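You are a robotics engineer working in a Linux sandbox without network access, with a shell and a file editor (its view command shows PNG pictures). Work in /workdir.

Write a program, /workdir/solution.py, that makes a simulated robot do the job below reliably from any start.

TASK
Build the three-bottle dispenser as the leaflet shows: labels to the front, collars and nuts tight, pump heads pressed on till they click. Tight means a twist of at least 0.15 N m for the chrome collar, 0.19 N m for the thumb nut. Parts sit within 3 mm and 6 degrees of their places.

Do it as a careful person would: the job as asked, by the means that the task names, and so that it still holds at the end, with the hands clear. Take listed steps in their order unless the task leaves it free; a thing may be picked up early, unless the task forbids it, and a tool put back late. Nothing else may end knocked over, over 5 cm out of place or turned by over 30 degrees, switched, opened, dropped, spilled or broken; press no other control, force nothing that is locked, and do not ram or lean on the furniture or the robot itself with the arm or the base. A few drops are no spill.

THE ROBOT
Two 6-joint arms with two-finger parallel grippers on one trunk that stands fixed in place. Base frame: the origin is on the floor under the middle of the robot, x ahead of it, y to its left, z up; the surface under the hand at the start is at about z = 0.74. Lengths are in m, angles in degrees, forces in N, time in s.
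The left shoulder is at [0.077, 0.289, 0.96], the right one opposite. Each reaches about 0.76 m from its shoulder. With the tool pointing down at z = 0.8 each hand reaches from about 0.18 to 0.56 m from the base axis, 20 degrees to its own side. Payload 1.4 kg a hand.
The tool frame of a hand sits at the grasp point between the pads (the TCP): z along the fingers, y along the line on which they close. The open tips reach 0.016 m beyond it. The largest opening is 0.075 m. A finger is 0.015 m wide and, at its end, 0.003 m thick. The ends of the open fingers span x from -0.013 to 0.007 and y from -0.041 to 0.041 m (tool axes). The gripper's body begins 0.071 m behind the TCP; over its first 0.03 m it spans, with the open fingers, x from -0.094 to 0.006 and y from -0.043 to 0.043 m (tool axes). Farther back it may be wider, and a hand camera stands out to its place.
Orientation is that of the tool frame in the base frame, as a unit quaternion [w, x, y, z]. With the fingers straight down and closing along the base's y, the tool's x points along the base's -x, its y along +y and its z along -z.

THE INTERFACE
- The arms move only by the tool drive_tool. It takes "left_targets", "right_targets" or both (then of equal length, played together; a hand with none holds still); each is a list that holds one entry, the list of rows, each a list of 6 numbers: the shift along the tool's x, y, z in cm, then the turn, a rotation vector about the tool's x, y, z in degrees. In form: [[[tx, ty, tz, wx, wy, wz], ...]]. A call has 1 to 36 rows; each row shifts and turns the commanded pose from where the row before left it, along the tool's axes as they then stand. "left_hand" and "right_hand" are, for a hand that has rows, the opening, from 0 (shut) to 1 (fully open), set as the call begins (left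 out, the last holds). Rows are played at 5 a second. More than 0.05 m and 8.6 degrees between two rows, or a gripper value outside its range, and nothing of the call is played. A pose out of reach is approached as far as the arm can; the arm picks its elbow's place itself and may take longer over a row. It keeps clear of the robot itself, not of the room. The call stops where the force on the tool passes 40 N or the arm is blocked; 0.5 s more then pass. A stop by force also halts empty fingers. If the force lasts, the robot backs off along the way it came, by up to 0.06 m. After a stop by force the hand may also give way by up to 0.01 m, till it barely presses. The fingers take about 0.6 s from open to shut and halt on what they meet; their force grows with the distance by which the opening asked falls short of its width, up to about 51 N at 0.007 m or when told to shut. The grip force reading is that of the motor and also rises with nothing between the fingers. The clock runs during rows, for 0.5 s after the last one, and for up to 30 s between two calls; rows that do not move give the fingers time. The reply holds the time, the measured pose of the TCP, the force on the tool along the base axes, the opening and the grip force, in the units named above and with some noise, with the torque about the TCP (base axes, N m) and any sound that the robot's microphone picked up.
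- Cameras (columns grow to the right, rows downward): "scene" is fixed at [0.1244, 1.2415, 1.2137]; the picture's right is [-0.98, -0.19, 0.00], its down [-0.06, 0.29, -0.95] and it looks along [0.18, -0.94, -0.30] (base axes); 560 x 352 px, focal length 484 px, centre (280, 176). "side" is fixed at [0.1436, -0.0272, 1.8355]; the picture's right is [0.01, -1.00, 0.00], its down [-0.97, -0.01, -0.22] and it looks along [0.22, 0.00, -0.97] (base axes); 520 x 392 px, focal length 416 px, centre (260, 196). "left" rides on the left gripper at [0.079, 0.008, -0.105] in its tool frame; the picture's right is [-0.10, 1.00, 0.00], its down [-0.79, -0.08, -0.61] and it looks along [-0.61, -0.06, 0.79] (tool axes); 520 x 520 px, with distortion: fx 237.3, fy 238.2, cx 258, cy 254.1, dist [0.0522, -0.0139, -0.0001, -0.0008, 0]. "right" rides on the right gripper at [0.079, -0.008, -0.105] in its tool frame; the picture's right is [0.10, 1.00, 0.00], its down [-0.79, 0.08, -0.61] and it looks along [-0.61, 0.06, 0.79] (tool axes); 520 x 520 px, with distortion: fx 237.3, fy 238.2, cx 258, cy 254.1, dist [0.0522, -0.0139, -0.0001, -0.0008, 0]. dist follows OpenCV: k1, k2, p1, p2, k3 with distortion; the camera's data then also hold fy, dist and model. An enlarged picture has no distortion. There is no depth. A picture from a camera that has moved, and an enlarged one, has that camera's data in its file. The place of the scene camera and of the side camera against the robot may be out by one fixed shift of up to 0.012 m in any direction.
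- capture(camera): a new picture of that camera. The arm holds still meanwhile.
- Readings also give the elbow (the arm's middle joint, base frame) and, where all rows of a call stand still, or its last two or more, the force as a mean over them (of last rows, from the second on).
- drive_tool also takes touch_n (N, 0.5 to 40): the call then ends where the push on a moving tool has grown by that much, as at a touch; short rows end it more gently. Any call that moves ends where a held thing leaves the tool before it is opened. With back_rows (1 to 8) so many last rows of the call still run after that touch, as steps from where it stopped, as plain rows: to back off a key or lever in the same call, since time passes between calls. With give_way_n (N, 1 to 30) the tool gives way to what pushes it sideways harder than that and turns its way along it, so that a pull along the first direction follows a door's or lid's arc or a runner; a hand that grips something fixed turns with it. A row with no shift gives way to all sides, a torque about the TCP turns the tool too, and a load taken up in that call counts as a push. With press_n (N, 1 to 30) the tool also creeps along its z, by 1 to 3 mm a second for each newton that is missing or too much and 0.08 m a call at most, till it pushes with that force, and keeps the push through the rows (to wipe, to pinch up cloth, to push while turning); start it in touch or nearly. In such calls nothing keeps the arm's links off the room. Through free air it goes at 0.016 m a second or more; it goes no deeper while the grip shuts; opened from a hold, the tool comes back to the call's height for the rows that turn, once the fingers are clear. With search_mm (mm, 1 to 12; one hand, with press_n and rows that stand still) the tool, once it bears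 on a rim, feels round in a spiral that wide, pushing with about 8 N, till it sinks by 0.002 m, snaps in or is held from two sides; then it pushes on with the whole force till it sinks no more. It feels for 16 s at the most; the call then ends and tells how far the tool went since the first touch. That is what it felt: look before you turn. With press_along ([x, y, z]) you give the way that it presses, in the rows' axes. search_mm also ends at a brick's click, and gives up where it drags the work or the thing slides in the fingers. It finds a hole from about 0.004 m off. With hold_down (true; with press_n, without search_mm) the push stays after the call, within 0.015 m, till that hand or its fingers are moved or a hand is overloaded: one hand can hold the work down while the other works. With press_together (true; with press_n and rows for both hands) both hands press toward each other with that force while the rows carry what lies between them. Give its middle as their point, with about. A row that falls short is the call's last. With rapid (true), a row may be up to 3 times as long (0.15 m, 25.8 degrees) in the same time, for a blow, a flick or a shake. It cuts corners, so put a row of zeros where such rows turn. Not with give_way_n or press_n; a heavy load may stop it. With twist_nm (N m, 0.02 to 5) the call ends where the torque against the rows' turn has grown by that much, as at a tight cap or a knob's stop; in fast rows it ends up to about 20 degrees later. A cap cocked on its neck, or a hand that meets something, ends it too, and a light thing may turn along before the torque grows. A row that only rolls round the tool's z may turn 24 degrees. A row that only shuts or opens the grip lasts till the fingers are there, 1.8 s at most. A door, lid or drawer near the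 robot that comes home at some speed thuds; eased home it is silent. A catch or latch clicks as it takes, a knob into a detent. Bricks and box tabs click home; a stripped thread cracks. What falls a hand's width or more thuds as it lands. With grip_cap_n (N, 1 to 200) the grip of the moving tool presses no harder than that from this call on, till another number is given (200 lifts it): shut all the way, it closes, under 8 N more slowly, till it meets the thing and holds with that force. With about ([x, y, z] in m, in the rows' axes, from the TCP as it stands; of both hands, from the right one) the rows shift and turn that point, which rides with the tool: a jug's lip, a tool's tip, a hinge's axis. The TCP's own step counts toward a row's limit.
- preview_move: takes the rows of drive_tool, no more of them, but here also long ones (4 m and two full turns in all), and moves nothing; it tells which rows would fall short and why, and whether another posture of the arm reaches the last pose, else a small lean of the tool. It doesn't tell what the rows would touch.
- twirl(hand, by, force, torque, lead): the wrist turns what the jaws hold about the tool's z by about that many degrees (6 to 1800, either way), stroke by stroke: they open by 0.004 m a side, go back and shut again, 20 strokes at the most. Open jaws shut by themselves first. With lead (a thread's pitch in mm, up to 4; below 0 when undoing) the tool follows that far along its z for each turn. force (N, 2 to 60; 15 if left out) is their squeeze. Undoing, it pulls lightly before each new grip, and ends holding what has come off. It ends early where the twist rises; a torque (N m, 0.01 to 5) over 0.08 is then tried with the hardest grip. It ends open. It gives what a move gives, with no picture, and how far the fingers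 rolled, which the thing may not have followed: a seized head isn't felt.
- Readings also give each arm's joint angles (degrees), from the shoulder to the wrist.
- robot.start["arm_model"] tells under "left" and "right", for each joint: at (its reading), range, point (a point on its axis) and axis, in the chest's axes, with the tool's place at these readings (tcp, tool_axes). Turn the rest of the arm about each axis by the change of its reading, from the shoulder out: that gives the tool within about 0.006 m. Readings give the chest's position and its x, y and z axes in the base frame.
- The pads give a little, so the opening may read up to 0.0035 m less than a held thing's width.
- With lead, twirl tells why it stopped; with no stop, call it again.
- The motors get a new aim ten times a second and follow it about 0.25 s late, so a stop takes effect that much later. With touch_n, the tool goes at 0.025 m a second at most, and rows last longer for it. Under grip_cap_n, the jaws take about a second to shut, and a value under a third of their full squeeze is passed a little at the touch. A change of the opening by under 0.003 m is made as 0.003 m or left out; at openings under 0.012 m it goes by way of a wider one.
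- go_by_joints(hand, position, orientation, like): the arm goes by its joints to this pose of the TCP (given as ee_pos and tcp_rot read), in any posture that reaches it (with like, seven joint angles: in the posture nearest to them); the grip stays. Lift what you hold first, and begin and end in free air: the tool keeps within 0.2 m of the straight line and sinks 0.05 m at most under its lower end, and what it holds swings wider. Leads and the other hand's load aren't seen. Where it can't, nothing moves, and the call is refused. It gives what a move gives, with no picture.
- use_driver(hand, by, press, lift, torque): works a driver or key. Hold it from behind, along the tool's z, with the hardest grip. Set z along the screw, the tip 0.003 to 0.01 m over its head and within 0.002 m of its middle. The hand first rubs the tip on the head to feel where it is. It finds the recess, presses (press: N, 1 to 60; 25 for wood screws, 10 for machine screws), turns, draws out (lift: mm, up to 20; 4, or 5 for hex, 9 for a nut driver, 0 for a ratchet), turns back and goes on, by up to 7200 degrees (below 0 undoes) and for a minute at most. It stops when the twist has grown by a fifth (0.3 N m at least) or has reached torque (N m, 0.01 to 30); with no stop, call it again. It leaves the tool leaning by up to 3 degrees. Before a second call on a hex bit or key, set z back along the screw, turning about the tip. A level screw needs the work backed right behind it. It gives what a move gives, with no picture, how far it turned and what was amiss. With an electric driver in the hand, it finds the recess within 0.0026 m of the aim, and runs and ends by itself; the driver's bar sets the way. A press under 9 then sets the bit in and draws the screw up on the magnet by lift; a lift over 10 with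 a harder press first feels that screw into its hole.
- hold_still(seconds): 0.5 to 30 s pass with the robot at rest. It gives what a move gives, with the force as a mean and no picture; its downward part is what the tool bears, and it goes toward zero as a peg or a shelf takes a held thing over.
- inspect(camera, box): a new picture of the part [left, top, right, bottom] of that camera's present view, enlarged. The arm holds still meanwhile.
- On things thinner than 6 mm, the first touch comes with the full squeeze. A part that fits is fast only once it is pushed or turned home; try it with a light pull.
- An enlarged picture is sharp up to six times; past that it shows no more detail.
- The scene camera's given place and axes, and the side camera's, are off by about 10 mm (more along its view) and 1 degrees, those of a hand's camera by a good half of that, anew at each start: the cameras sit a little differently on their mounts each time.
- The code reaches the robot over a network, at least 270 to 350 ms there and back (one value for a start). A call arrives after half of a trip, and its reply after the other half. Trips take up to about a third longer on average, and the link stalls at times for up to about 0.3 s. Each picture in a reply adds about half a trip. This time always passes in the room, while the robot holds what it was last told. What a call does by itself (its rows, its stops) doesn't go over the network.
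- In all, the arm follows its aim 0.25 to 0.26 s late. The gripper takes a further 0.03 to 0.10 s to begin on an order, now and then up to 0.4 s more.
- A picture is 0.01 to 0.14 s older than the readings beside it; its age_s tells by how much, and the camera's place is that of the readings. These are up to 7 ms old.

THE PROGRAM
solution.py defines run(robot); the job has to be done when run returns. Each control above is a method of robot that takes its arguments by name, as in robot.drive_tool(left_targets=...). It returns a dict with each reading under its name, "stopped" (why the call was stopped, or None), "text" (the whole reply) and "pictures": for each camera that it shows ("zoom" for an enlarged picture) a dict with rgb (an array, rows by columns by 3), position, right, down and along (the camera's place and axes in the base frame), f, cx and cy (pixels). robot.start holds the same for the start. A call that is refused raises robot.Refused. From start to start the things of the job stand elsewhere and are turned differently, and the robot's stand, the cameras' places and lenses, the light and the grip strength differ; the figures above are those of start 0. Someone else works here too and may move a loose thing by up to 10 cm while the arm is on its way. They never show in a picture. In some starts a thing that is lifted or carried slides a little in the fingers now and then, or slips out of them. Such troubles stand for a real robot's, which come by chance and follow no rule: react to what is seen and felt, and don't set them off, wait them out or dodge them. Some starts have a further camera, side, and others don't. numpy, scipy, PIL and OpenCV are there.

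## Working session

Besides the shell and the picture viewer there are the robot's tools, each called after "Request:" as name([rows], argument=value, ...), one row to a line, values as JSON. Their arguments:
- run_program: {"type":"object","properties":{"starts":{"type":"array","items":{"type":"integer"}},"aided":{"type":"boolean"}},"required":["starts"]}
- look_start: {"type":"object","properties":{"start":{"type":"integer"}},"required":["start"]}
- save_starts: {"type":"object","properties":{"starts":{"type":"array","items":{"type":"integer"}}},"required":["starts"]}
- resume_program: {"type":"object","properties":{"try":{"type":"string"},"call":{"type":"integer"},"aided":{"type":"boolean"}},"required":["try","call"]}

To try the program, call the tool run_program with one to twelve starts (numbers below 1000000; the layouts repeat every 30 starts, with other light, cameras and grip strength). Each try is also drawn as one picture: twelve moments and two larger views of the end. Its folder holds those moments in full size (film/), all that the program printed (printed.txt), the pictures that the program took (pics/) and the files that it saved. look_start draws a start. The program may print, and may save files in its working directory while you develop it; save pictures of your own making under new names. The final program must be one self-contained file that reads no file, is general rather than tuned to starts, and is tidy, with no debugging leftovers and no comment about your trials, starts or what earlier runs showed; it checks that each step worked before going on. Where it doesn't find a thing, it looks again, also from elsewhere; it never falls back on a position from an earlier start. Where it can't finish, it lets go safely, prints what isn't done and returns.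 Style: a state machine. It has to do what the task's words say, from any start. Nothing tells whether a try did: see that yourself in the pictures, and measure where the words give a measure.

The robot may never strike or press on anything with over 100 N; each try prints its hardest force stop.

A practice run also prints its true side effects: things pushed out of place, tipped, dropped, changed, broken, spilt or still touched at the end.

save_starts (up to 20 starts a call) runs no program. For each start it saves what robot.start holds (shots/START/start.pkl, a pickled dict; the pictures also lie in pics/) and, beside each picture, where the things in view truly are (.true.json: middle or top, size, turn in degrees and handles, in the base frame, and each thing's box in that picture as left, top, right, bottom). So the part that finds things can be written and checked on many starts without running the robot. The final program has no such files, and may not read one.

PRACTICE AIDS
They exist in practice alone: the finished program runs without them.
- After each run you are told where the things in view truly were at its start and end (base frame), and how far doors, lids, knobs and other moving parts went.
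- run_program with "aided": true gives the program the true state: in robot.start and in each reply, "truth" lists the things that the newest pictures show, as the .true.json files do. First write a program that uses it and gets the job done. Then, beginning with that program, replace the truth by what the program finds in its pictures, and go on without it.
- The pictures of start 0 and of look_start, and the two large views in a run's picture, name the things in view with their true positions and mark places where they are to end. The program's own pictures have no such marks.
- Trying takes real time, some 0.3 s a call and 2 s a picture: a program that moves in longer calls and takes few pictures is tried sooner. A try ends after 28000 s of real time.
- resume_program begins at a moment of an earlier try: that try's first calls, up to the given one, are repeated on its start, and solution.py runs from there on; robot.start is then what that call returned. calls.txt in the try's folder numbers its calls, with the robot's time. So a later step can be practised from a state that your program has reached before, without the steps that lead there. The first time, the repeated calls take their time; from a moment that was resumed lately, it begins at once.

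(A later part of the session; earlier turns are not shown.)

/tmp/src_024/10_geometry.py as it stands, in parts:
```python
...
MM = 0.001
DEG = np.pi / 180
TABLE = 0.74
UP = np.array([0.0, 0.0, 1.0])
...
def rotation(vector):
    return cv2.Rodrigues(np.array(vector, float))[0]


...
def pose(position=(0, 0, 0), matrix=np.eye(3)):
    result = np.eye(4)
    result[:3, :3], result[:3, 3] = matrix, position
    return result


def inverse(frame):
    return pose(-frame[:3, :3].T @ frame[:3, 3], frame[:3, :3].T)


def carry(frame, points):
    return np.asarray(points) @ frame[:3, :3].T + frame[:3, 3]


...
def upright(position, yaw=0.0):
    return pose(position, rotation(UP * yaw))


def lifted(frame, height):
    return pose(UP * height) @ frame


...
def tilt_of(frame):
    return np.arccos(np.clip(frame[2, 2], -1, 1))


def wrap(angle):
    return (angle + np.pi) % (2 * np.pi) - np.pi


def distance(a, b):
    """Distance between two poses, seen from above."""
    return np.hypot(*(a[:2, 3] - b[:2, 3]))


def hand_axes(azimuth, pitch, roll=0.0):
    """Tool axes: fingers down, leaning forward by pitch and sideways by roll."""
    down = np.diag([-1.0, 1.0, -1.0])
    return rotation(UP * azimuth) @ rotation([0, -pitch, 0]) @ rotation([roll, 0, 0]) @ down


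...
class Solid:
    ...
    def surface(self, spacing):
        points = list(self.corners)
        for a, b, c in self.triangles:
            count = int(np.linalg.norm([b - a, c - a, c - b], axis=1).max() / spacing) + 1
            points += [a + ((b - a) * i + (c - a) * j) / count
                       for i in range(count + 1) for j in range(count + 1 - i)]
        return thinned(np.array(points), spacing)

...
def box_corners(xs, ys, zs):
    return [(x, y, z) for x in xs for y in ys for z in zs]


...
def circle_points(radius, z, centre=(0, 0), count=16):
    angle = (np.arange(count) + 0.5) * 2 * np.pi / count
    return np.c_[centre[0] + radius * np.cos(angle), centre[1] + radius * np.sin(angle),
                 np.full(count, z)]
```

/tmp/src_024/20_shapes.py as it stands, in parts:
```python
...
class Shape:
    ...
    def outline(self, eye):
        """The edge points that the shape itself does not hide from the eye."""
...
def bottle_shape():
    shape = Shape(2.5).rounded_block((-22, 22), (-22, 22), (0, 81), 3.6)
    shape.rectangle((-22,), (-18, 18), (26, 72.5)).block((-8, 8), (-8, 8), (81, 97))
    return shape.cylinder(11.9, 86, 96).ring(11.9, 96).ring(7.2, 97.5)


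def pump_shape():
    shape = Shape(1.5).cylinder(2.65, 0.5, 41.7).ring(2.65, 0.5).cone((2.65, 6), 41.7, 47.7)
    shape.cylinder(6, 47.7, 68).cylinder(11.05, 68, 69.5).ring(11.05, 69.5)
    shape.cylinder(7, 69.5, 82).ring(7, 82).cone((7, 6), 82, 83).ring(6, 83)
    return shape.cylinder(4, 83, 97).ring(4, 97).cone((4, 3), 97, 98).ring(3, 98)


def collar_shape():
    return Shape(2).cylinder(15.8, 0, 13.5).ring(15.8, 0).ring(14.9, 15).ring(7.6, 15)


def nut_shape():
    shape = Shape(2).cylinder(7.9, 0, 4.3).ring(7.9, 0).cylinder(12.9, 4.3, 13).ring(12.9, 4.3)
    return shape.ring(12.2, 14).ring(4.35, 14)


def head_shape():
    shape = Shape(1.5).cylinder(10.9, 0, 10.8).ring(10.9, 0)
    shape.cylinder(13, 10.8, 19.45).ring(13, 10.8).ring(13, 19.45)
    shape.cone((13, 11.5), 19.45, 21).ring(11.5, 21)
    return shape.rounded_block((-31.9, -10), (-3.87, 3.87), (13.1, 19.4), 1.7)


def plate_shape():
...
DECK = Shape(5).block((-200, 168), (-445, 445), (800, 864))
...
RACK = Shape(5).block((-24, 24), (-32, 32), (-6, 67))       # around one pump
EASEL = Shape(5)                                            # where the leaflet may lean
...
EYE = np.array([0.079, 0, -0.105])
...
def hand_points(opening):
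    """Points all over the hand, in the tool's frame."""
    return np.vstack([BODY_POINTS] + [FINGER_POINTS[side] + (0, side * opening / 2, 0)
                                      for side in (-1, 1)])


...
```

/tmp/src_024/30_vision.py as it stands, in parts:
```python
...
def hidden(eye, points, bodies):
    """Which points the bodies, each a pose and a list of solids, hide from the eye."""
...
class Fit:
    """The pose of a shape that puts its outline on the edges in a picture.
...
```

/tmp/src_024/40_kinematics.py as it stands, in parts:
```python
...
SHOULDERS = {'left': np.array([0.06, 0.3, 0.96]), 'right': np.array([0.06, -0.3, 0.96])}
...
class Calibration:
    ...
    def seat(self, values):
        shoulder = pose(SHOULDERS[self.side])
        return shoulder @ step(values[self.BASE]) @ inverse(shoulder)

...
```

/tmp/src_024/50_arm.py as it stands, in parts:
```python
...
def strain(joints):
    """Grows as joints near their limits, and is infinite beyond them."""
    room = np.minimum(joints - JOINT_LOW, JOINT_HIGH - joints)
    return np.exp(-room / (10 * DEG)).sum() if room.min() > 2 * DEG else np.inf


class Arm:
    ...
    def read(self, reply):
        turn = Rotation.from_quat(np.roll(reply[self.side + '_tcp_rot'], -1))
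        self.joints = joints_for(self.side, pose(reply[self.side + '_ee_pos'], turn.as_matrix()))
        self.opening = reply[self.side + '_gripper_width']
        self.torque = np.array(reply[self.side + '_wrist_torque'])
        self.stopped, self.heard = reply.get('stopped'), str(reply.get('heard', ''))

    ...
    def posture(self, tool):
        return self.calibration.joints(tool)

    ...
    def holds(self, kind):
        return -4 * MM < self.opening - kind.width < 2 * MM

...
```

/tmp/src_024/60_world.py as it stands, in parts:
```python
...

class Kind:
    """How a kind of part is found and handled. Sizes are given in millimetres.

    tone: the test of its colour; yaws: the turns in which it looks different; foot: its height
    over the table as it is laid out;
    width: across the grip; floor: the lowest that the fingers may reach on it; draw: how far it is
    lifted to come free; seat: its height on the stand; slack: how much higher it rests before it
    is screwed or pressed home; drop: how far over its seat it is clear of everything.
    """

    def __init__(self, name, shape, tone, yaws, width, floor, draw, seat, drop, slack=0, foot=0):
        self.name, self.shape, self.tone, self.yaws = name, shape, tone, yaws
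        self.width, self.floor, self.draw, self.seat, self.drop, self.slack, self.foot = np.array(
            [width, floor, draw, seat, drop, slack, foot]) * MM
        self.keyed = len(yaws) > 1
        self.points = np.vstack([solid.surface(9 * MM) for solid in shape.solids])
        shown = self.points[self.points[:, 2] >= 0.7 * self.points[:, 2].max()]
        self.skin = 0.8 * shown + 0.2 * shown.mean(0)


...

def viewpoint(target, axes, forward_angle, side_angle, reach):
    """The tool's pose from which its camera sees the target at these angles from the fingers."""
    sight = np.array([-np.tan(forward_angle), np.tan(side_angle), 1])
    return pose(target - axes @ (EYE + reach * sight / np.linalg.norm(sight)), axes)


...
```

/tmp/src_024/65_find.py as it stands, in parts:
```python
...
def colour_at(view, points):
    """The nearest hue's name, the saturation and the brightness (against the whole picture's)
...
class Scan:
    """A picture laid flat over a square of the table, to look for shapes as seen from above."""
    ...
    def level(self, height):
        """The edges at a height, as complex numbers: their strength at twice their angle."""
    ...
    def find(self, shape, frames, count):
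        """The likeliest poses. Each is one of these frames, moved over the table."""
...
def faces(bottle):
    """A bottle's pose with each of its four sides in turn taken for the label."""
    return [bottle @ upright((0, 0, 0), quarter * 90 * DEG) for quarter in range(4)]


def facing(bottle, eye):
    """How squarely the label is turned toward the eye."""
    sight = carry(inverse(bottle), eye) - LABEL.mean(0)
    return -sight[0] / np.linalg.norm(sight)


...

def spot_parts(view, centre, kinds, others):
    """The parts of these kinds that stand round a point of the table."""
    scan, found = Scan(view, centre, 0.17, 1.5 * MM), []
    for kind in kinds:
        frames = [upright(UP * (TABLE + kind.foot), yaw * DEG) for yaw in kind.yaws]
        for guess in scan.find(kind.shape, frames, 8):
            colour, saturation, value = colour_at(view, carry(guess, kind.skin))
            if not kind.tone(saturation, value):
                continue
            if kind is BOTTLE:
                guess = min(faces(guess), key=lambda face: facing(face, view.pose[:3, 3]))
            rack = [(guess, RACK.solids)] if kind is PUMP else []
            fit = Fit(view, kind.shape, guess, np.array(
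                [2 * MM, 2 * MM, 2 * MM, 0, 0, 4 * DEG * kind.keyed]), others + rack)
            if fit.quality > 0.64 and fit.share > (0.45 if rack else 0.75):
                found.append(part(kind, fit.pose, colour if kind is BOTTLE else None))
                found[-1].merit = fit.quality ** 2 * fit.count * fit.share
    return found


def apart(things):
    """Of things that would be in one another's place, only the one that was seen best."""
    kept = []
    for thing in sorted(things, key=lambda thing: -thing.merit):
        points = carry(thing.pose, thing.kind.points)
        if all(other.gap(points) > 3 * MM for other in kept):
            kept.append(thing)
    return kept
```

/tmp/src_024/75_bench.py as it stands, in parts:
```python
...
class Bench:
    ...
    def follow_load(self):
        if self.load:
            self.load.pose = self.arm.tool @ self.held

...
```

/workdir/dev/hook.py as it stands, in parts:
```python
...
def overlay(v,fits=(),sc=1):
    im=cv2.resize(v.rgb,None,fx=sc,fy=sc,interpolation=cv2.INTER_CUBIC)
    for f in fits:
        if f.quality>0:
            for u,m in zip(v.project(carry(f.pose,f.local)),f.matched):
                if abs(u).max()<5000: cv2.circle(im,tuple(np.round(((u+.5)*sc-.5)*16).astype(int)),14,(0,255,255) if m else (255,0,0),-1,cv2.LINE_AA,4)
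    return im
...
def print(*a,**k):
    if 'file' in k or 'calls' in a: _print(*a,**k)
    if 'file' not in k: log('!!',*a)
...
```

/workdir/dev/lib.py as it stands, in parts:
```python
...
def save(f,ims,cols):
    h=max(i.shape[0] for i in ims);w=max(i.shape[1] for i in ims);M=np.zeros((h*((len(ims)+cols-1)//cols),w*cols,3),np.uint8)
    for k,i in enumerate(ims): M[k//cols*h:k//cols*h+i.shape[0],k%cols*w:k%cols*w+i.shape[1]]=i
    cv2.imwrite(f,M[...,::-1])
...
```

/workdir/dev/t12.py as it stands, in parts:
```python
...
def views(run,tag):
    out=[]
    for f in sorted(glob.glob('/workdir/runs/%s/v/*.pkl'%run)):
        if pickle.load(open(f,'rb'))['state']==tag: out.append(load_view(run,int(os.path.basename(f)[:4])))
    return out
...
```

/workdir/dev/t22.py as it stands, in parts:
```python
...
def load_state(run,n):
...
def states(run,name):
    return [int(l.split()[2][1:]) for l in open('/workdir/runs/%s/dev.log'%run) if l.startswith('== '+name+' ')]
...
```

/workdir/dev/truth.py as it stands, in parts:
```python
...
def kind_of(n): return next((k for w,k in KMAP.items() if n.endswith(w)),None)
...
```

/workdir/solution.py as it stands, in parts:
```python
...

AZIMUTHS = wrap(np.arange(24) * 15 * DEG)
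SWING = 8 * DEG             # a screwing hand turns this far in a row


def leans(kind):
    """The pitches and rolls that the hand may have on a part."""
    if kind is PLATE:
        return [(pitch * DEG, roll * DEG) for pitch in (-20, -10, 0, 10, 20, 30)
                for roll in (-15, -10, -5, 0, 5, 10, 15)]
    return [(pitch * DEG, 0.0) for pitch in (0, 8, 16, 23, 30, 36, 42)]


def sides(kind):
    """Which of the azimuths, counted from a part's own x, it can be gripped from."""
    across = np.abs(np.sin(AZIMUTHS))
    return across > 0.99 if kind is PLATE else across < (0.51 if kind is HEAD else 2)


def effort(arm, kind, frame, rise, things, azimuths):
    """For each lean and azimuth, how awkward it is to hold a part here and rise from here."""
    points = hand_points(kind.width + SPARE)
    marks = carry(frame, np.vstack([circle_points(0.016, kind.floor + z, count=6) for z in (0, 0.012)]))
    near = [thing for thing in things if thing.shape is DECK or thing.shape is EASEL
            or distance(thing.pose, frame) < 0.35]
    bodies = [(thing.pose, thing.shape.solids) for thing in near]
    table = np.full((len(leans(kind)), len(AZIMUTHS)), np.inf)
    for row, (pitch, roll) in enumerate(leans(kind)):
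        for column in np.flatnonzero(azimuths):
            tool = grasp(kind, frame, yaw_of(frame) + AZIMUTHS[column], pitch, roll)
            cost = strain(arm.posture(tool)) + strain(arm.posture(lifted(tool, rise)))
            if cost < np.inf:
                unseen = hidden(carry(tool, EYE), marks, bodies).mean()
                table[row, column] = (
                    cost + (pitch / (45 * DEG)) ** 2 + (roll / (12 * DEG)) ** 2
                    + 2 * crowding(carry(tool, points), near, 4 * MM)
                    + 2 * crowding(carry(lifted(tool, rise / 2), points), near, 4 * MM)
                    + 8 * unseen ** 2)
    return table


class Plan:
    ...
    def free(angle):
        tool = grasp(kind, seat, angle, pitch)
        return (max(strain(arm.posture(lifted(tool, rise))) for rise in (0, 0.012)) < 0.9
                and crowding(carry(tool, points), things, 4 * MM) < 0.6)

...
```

```bash
cd /workdir && python3 - <<'E'
import re
s=open('src/60_world.py').read()
a=s.index('class Kind:');b=s.index('def viewpoint')
new='''AZIMUTHS = wrap(np.arange(24) * 15 * DEG)
PITCHES = (-140, -125, -110, -90, -70, -60, -52, -42, -30, -20, -10, 0, 8, 16, 23, 30, 36, 42,
           52, 60, 70, 90, 110, 125, 140)
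SPARE = 0.014                           # the fingers open by this much more than a part's width
HOVER = 0.025                           # a hand stops this far above for a look
PAD = np.array([-1, 0, 10]) * MM        # the point between the pads that meets a part's axis


class Hold:
    """A way to grip a part, in millimetres and degrees.

    width: between the fingers; floor: the lowest that they may reach on the part; ahead: how far
    their middle is off its axis, toward -x; sides: the azimuths that the hand may have, give or
    take; leans: the pitches and rolls that it may have. All count from the part's own axes.
    """

    def __init__(self, width, floor, sides=(0,), give=180, ahead=0, pitches=PITCHES, rolls=(0,)):
        self.width, self.floor, self.ahead = width * MM, floor * MM, ahead * MM
        self.sides = np.abs(wrap(AZIMUTHS[:, None] - np.array(sides) * DEG)).min(1) < (give + 1) * DEG
        self.leans = np.array(list(itertools.product(pitches, rolls))) * DEG
        self.tools = np.array([[self.tool(azimuth, *lean) for azimuth in AZIMUTHS]
                               for lean in self.leans])
        self.hand = hand_points(self.width + SPARE)

    def tool(self, azimuth, pitch, roll=0.0):
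        """The tool's pose in the part's frame."""
        axes = hand_axes(azimuth, pitch, roll)
        height = self.floor + (6 * abs(np.cos(pitch)) + 7 * abs(np.sin(pitch))) * MM
        return pose((-self.ahead, 0, height) - axes @ PAD, axes)


class Kind:
    """How a kind of part is found and handled, in millimetres and degrees.

    tone: the test of its colour; yaws: the turns in which it looks different; holds: the usual
    one, then others for a part that fell over; falls: how it may come to lie (see resting);
    foot: its height over the table as it is laid out; draw: how far it is lifted to come free;
    seat: its height on the stand; slack: how much higher it rests before it is screwed or pressed
    home; drop: how far over its seat it is clear of everything.
    """

    def __init__(self, name, shape, tone, yaws, holds, falls, draw, seat, drop, slack=0, foot=0):
        self.name, self.shape, self.tone, self.yaws = name, shape, tone, yaws
        self.holds, self.hold, self.falls, self.keyed = holds, holds[0], falls, len(yaws) > 1
        self.draw, self.seat, self.drop, self.slack, self.foot = np.array(
            [draw, seat, drop, slack, foot]) * MM
        self.points = np.vstack([solid.surface(9 * MM) for solid in shape.solids])
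        shown = self.points[self.points[:, 2] >= 0.7 * self.points[:, 2].max()]
        self.skin = 0.8 * shown + 0.2 * shown.mean(0)

    def resting(self, tip, spin=0):
        """Its pose on a level place when it is spun about its axis, then tipped about y."""
        turn = rotation([0, tip * DEG, 0]) @ rotation(UP * spin * DEG)
        points = self.points @ turn.T
        return pose(-np.r_[points[:, :2].mean(0), points[:, 2].min()], turn)


def vivid(saturation, value):
    return saturation > 0.3 and value > 0.35


def pale(saturation, value):
    return saturation < 0.55 and value > 0.35


def dark(saturation, value):
    return saturation < 0.5 and value < 0.45


SQUARE = (0, 90, 180, 270)
BOTTLE = Kind('bottle', bottle_shape(), vivid, range(0, 90, 8),
              [Hold(23.8, 87.5), Hold(44, 55, SQUARE, 0), Hold(44, 20, SQUARE, 0)], [(90, 0)],
              draw=20, seat=6, drop=18)
PUMP = Kind('pump', pump_shape(), pale, [0], [Hold(14, 72.5), Hold(12, 50)], [(78, 0), (104, 0)],
            draw=80, seat=36, drop=68, foot=6)
COLLAR = Kind('collar', collar_shape(), pale, [0], [Hold(31.6, 2.5)], [(90, 0), (180, 0)],
              draw=16, seat=94.7, drop=39, slack=6.3)
PLATE = Kind('plate', plate_shape(), pale, range(-90, 90, 3),
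             [Hold(50, -4, (90, 270), 0, pitches=range(-20, 31, 10), rolls=range(-10, 11, 5))],
             [(0, 0)], draw=20, seat=92, drop=42, foot=12)
NUT = Kind('nut', nut_shape(), vivid, [0], [Hold(25.8, 4)], [(90, 0), (180, 0)],
           draw=16, seat=96, drop=15, slack=7.3)
HEAD = Kind('head', head_shape(), dark, range(0, 360, 10),
            [Hold(26, 8, (0, 180), 30), Hold(44.9, 7, (90, 270), 0, ahead=9.5)],
            [(90, 107), (90, -107), (180, 0)], draw=16, seat=124, drop=14, slack=7)
KINDS = (BOTTLE, PUMP, COLLAR, PLATE, NUT, HEAD)
SCREWED = {COLLAR: 3.2, NUT: 6.1}       # with the turns that they take


def fallen(frame):
    return tilt_of(frame) > 15 * DEG


class Thing:
    def __init__(self, shape, frame, kind=None, colour=None):
        self.shape, self.pose, self.kind, self.colour = shape, frame, kind, colour
        self.merit = 0.0                    # how well it was seen
        self.label_known = kind is not BOTTLE
        corners = np.vstack([solid.corners for solid in shape.solids])
        self.low, self.high = corners.min(0), corners.max(0)

    def corners(self):
        return carry(self.pose, box_corners(*zip(self.low, self.high)))

    def gap(self, points):
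        """The least distance to the points; infinite if they are all far off."""
        local = carry(inverse(self.pose), points)
        local = local[((local > self.low - 0.04) & (local < self.high + 0.04)).all(1)]
        return min(solid.gap(local).min(initial=np.inf) for solid in self.shape.solids)


def part(kind, frame, colour=None):
    return Thing(kind.shape, frame, kind, colour)


def crowding(points, things, scale):
    """Grows as the points come within some times scale of things or of the table."""
    gaps = np.array([thing.gap(points) for thing in things] + [points[:, 2].min() - TABLE + 2 * MM])
    return np.exp(-gaps / scale).sum() + 100 * np.sum(gaps < 0.5 * MM)


def grasps(kind, hold, frame):
    """The tool's poses, by lean and azimuth, for holding a part at this pose. They are raised
    where a fingertip would meet the table."""
    tools, spread = frame @ hold.tools, (hold.width + SPARE) / 2
    tips = np.array(box_corners((-5.5 * MM, 6 * MM), (-spread, spread), (16 * MM,)))
    lowest = (tools[..., 2, :3] @ tips.T).min(-1) + tools[..., 2, 3]
    ground = min(carry(frame, kind.points)[:, 2].min(), TABLE + 2 * MM)
    tools[..., 2, 3] += np.maximum(ground + 1 * MM - lowest, 0)
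    return tools


'''
open('src/60_world.py','w').write(s[:a]+new+s[b:])
E
cat > src/70_plan.py <<'E'
# ------------------------------------------------------------------------------ planning

SWING = 8 * DEG             # a screwing hand turns this far in a row
STOPOVER = 1.0              # the cost of putting a part down on the way
HOPELESS = 100              # the cost of a collision


def clearance(kind, frame):
    """How far a part at this pose is lifted to come free."""
    return 0.02 if fallen(frame) else kind.draw


def effort(arm, kind, hold, frame, rise, things, steepest=45):
    """For each lean and azimuth, how awkward it is to hold a part here and rise from here."""
    marks = carry(frame, np.vstack([circle_points(0.016, hold.floor + z, count=6) for z in (0, 0.012)]))
    near = [thing for thing in things if thing.shape is DECK or thing.shape is EASEL
            or distance(thing.pose, frame) < 0.35]
    bodies = [(thing.pose, thing.shape.solids) for thing in near]
    tools = grasps(kind, hold, frame)
    slant, skew = np.arccos(-tools[..., 2, 2].clip(-1, 1)), np.arcsin(np.abs(tools[..., 2, 1]).clip(0, 1))
    flat_on_table = kind is PLATE and frame[2, 3] < TABLE + kind.foot / 2
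    table = np.full(slant.shape, np.inf)
    for index in map(tuple, np.argwhere(hold.sides & (slant < steepest * DEG)
                                        & (skew < (3 if flat_on_table else 18) * DEG))):
        tool = tools[index]
        cost = strain(arm.posture(tool))
        if cost < np.inf:
            unseen = hidden(carry(tool, EYE), marks, bodies).mean()
            table[index] = (cost + strain(arm.posture(lifted(tool, rise)))
                            + (slant[index] / (45 * DEG)) ** 2 + (skew[index] / (12 * DEG)) ** 2
                            + 2 * crowding(carry(tool, hold.hand), near, 4 * MM)
                            + 2 * crowding(carry(lifted(tool, rise / 2), hold.hand), near, 4 * MM)
                            + 8 * unseen ** 2)
    return table


def picking_effort(arm, thing, hold, things):
    return effort(arm, thing.kind, hold, thing.pose, max(clearance(thing.kind, thing.pose), HOVER),
                  [other for other in things if other is not thing])


def placing_effort(arm, kind, seat, things):
    table = effort(arm, kind, kind.hold, seat, kind.drop + HOVER, things, 62 if kind is PUMP else 45)
    if kind in SCREWED:
        table = (table + np.roll(table, 2, 1) + np.roll(table, -2, 1)) / 2
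    return table


class Plan:
    """One hand takes a part, by the best grasp in a table of efforts, to a goal: its seat on the
    stand or a stop on the way."""

    def __init__(self, arm, thing, hold, table, goal, seated):
        self.row, self.column = np.unravel_index(table.argmin(), table.shape)
        self.arm, self.thing, self.hold, self.cost = arm, thing, hold, table.min()
        self.goal, self.seated = goal, seated
        self.origin = thing.pose        # where the part was taken from
        self.in_place = False           # whether it sits on its seat already and need not be lifted
        self.sighted = False            # whether the stand was seen from over the goal
        self.setbacks = self.catches = 0

    def grasp(self):
        return grasps(self.thing.kind, self.hold, self.thing.pose)[self.row, self.column]

    @property
    def drop(self):
        return self.thing.kind.drop if self.seated else clearance(self.thing.kind, self.goal)

    @property
    def slack(self):
        return self.thing.kind.slack if self.seated else 0.0


def plan_any_turn(arm, thing, hold, picking, placing, goal, seated):
    """The plan for a part that may arrive with any turn about its own axis."""
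    plan = Plan(arm, thing, hold, picking + placing.min(1, keepdims=True), goal, seated)
    plan.goal = goal @ upright((0, 0, 0), AZIMUTHS[placing[plan.row].argmin()] - AZIMUTHS[plan.column])
    return plan


def free_spots(stand, arms, things, count=1):
    """Bare places on the table near the stand, handy for these arms."""
    ring = np.vstack([circle_points(radius, 0.012, count=12) for radius in (0.02, 0.05)])
    spots = [stand.pose @ pose((x, y, 0)) for x in np.arange(-0.15, 0.06, 0.025)
             for y in np.arange(-0.4, 0.41, 0.025)]

    def cost(spot):
        reach = np.array([distance(spot, pose(SHOULDERS[arm.side])) for arm in arms])
        return (np.mean(((reach - 0.35) / 0.12) ** 2) + np.exp((0.24 - spot[0, 3]) / 0.03)
                + 3 * crowding(carry(spot, ring), things, 10 * MM))

    chosen = []
    for spot in sorted(spots, key=cost):
        if len(chosen) < count and all(distance(spot, other) > 0.08 for other in chosen):
            chosen.append(spot)
    return chosen


def plans_in_place(arms, thing, seat, things):
    """Ways to take hold again of a part that sits on its seat."""
    kind = thing.kind
    if not kind.keyed:
        thing.pose = pose(thing.pose[:3, 3], seat[:3, :3])
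    plans = [Plan(arm, thing, kind.hold, placing_effort(arm, kind, thing.pose, things), seat, True)
             for arm in arms]
    for plan in plans:
        plan.in_place = True
    return plans


def plans_to_seat(arms, choice, seat, stand, things):
    """Ways to bring one of these like parts to the seat, or to a stop from where it is easier."""
    kind, hold = choice[0].kind, choice[0].kind.hold
    others = [thing for thing in things if thing not in choice]
    placing = {arm: placing_effort(arm, kind, seat, others) for arm in arms}
    picking = {(arm, thing): picking_effort(arm, thing, hold, things) for arm in arms for thing in choice}
    plans = [Plan(arm, thing, hold, table + placing[arm], seat, True) if kind.keyed
             else plan_any_turn(arm, thing, hold, table, placing[arm], seat, True)
             for (arm, thing), table in picking.items()]
    (first, thing), table = min(picking.items(), key=lambda item: item[1].min())
    second = min(arms, key=lambda arm: placing[arm].min())
    least = table.min() + placing[second].min() + STOPOVER
    if kind not in (PUMP, PLATE) and least < min(plan.cost for plan in plans):
        spot, = free_spots(stand, (first, second), things)
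        others = [other for other in things if other is not thing]
        anyhow = Hold(hold.width / MM, hold.floor / MM)
        there = {arm: effort(arm, kind, anyhow, spot, kind.draw, others) for arm in {first, second}}
        ending = placing[second] if kind.keyed else placing[second].min(1, keepdims=True)
        for shift, turn in enumerate(AZIMUTHS):
            plan = Plan(first, thing, hold, table + np.roll(there[first], -shift, 1),
                        spot @ upright((0, 0, 0), turn), False)
            plan.cost += STOPOVER + (np.roll(there[second], -shift, 1) + ending).min()
            plans.append(plan)
    return plans
E
```

```text
(no output)
```

```bash
cd /workdir && python3 - <<'E'
s=open('src/60_world.py').read()
s=s.replace('''PITCHES = (-140, -125, -110, -90, -70, -60, -52, -42, -30, -20, -10, 0, 8, 16, 23, 30, 36, 42,
           52, 60, 70, 90, 110, 125, 140)''','''PITCHES = (-145, -134, -120, -105, -90, -75, -62, -54, -46, -30, -20, -10, 0, 8, 16, 23, 30, 36, 42,
           48, 56, 62, 75, 90, 105, 120, 134, 145)''')
s=s.replace("[Hold(26, 8, (0, 180), 30), Hold(44.9, 7, (90, 270), 0, ahead=9.5)]","[Hold(26, 8, (0, 180), 30), Hold(44.9, 5, (90, 270), 15, ahead=9.5)]")
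open('src/60_world.py','w').write(s)
s=open('src/70_plan.py').read()
s=s.replace('''def effort(arm, kind, hold, frame, rise, things, steepest=45):
    """For each lean and azimuth, how awkward it is to hold a part here and rise from here."""''','''def effort(arm, kind, hold, frame, rise, things, steepest=47, askew=18):
    """For each lean and azimuth, how awkward it is to hold a part here and rise from here. The
    fingers may slant by so many degrees, and close along a line that is so far off level."""''')
s=s.replace('''    flat_on_table = kind is PLATE and frame[2, 3] < TABLE + kind.foot / 2
''','''    if kind is PLATE and frame[2, 3] < TABLE + kind.foot / 2:
        askew = 3
''')
s=s.replace('''np.argwhere(hold.sides & (slant < steepest * DEG)
                                        & (skew < (3 if flat_on_table else 18) * DEG))):''','''np.argwhere(hold.sides & (slant < steepest * DEG) & (skew < askew * DEG))):''')
s=s.replace("62 if kind is PUMP else 45","63 if kind is PUMP else 45")
s+='''

def plans_to_right(arm, thing, seat, stand, things):
    """Ways to stand up a part that fell over, or at first only to lay it down so that this gets
    easier. A pump cannot stand, so it goes straight to its seat."""
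    kind, others = thing.kind, [other for other in things if other is not thing]
    holds = kind.holds[1:] if kind.keyed and kind is not PLATE else kind.holds
    picking = {hold: picking_effort(arm, thing, hold, things) for hold in holds}
    if min(table.min() for table in picking.values()) >= HOPELESS:
        return []
    spots = [spot @ upright((0, 0, 0), yaw) for spot in free_spots(stand, [arm], others, 2)
             for yaw in AZIMUTHS[::2]]

    def goals(tips, steepest):
        frames = [spot @ kind.resting(tip, spin) for spot in spots for tip in tips
                  for spin in ((90, -90) if kind is HEAD else [0])]
        return [(frame, {hold: effort(arm, kind, hold, frame, 0.02, others, steepest, 6)
                         for hold in holds}) for frame in frames]

    def plans(goal, tables):
        return [Plan(arm, thing, hold, picking[hold] + table, goal, False) if kind is HEAD
                else plan_any_turn(arm, thing, hold, picking[hold], table, goal, goal is seat)
                for hold, table in tables.items()]

    if kind is PUMP:
        standing = [(seat, {kind.hold: placing_effort(arm, kind, seat, others)})]
    else:
        standing = goals([0] if kind is BOTTLE else [12, 24], 63)
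    ending = {hold: np.min([tables[hold].min(1) for _, tables in standing], 0) for hold in standing[0][1]}
    found = [plan for goal in standing for plan in plans(*goal)]
    for goal, tables in goals([kind.falls[0][0], 100] if tilt_of(thing.pose) > 150 * DEG
                              else [kind.falls[0][0]], 47):
        onward = min((tables[hold].min(1) + costs).min() for hold, costs in ending.items())
        for plan in plans(goal, tables):
            plan.cost += 3 * STOPOVER + min(onward, HOPELESS / 2)
            found.append(plan)
    return found
'''
open('src/70_plan.py','w').write(s)

s=open('src/65_find.py').read()
a=s.index('def spot_parts');b=s.index('def apart')
s=s[:a]+'''def spot_parts(view, centre, kinds, lost, others):
    """The parts of these kinds round a point of the table. Those of the lost kinds may have
    fallen, and may lie on something."""
    scan, found = Scan(view, centre, 0.17, 1.5 * MM), []
    searches = [(kind, upright(UP * kind.foot), kind.yaws, (2, 2, 0)) for kind in kinds]
    searches += [(kind, lifted(kind.resting(*fall), 0.004), range(0, 360, 6), (4, 8, 8))
                 for kind in lost for fall in kind.falls]
    for kind, rest, yaws, (shift, rise, tilt) in searches:
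        frames = [upright(UP * TABLE, yaw * DEG) @ rest for yaw in yaws]
        for guess in scan.find(kind.shape, frames, 4 if tilt else 8):
            colour, saturation, value = colour_at(view, carry(guess, kind.skin))
            if not kind.tone(saturation, value):
                continue
            if kind is BOTTLE:
                guess = min(faces(guess), key=lambda face: facing(face, view.pose[:3, 3]))
            rack = [(guess, RACK.solids)] if kind is PUMP and not tilt else []
            spread = np.r_[np.array([shift, shift, rise]) * MM,
                           np.array([tilt, tilt, 4 * (kind.keyed or tilt > 0)]) * DEG]
            fit = Fit(view, kind.shape, guess, spread, others + rack, carry(guess, kind.points.mean(0)))
            if fit.quality > (0.7 if tilt else 0.64) and fit.share > (0.45 if rack else 0.75):
                found.append(part(kind, fit.pose, colour if kind is BOTTLE else None))
                found[-1].merit = fit.quality ** 2 * fit.count * fit.share
    return found


'''+s[b:]
open('src/65_find.py','w').write(s)
E
cat > dev/t31.py <<'E'
exec(open('/workdir/dev/t12.py').read().split("if __name__")[0])
exec(open('/workdir/dev/t22.py').read().split("if __name__")[0].split('\n',1)[1])
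ims=[]
for run in sys.argv[1:]:
    for v in views(run,'dropped'):
        n=max(k for k in states(run,'recover') if k<v.n);b=load_state(run,n);kind=b.job.kind
        tr=[t for t in v.d['truth'] if t.get('tilt',0)>10 and kind_of(t['name']) is kind]
        b.follow_load();c=np.r_[b.load.pose[:2,3],TABLE];b.loose.remove(b.load)
        t0=time.time();f=spot_parts(v,c,[kind],[kind],b.bodies(*b.loose))
        print(run,v.n,kind.name,'%.1fs'%(time.time()-t0),[(t['centre'],t['tilt']) for t in tr])
        for t in sorted(f,key=lambda t:-t.merit): print('    ',t.colour or '',round(t.merit),carry(t.pose,(t.low+t.high)/2)*1000,'tilt %.0f'%(tilt_of(t.pose)/DEG),'low %.1f'%(carry(t.pose,kind.points)[:,2].min()*1000-740))
        pts=[carry(t.pose,kind.shape.outline(carry(inverse(t.pose),v.pose[:3,3]))[:,:3]) for t in apart(f)]
        ims.append(cv2.resize(overlay(v,pts=np.vstack(pts) if pts else None),(400,400),interpolation=cv2.INTER_AREA))
save('/workdir/pics/m.png',ims,5)
E
python3 dev/t31.py 022_start6 022_start8 022_start10 022_start12 023_start8 2>&1 | cut -c1-200
```

```text
022_start6 111 bottle 1.0s [([0.475, 0.399, 0.778], 90)]
022_start6 113 bottle 0.9s [([0.475, 0.399, 0.778], 90)]
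022_start6 116 bottle 1.0s [([0.475, 0.399, 0.778], 90)]
022_start6 135 bottle 1.1s [([0.475, 0.399, 0.778], 90), ([0.303, 0.167, 0.762], 90)]
     blue 134 [293.69 175.35 759.96] tilt 87 low -4.6
     blue 57 [281.06 181.96 759.23] tilt 88 low -4.3
022_start6 137 bottle 0.9s [([0.475, 0.399, 0.778], 90), ([0.303, 0.167, 0.762], 90)]
     blue 62 [292.49 176.8  762.46] tilt 90 low -1.1
022_start6 140 bottle 1.0s [([0.475, 0.399, 0.778], 90), ([0.303, 0.167, 0.762], 90)]
     blue 94 [290.63 176.16 762.85] tilt 90 low 0.5
022_start6 154 pump 1.3s [([0.389, -0.043, 0.767], 111)]
022_start6 156 pump 1.5s [([0.389, -0.043, 0.767], 111)]
022_start6 159 pump 1.2s [([0.389, -0.043, 0.767], 111)]
022_start8 117 bottle 0.9s [([0.316, 0.468, 0.762], 90)]
022_start8 119 bottle 0.9s [([0.316, 0.468, 0.762], 90)]
     orange 60 [303.81 480.86 760.9 ] tilt 91 low -1.5
022_start8 122 bottle 0.9s [([0.316, 0.468, 0.762], 90)]
     orange 68 [304.62 476.35 762.96] tilt 91 low 0.3
022_start10 449 plate 1.5s [([0.407, 0.004, 0.742], 180)]
      72 [405.32  13.79 747.97] tilt 0 low 6.0
022_start10 451 plate 1.5s [([0.407, 0.004, 0.742], 180)]
      175 [408.31   8.18 743.4 ] tilt 1 low -0.3
022_start10 454 plate 1.6s [([0.407, 0.004, 0.742], 180)]
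      187 [408.78   7.58 740.64] tilt 1 low -2.6
022_start12 353 head 2.4s [([0.506, -0.277, 0.75], 180)]
      104 [ 368.95 -244.22  756.54] tilt 166 low 5.6
      87 [ 502.71 -268.01  750.64] tilt 180 low 1.6
      80 [ 335.44 -167.57  749.78] tilt 0 low -0.7
      79 [ 368.92 -244.56  750.18] tilt 0 low -0.3
      69 [ 498.17 -269.43  749.42] tilt 0 low -1.1
022_start12 355 head 2.8s [([0.506, -0.277, 0.75], 180)]
      128 [ 369.49 -243.52  750.82] tilt 0 low 0.3
      91 [ 335.85 -165.93  750.05] tilt 0 low -0.4
      81 [ 502.29 -270.76  754.19] tilt 178 low 4.6
022_start12 358 head 2.4s [([0.506, -0.277, 0.75], 180)]
      96 [ 504.28 -269.75  751.39] tilt 178 low 1.7
      96 [ 370.23 -246.39  750.89] tilt 0 low 0.4
023_start8 216 pump 1.9s [([0.498, -0.112, 0.759], 69)]
      91 [509.25 -96.6  754.96] tilt 70 low -3.9
023_start8 218 pump 1.4s [([0.498, -0.112, 0.759], 69)]
      190 [507.01 -95.33 757.68] tilt 70 low -1.6
023_start8 221 pump 1.6s [([0.498, -0.112, 0.759], 69)]
```

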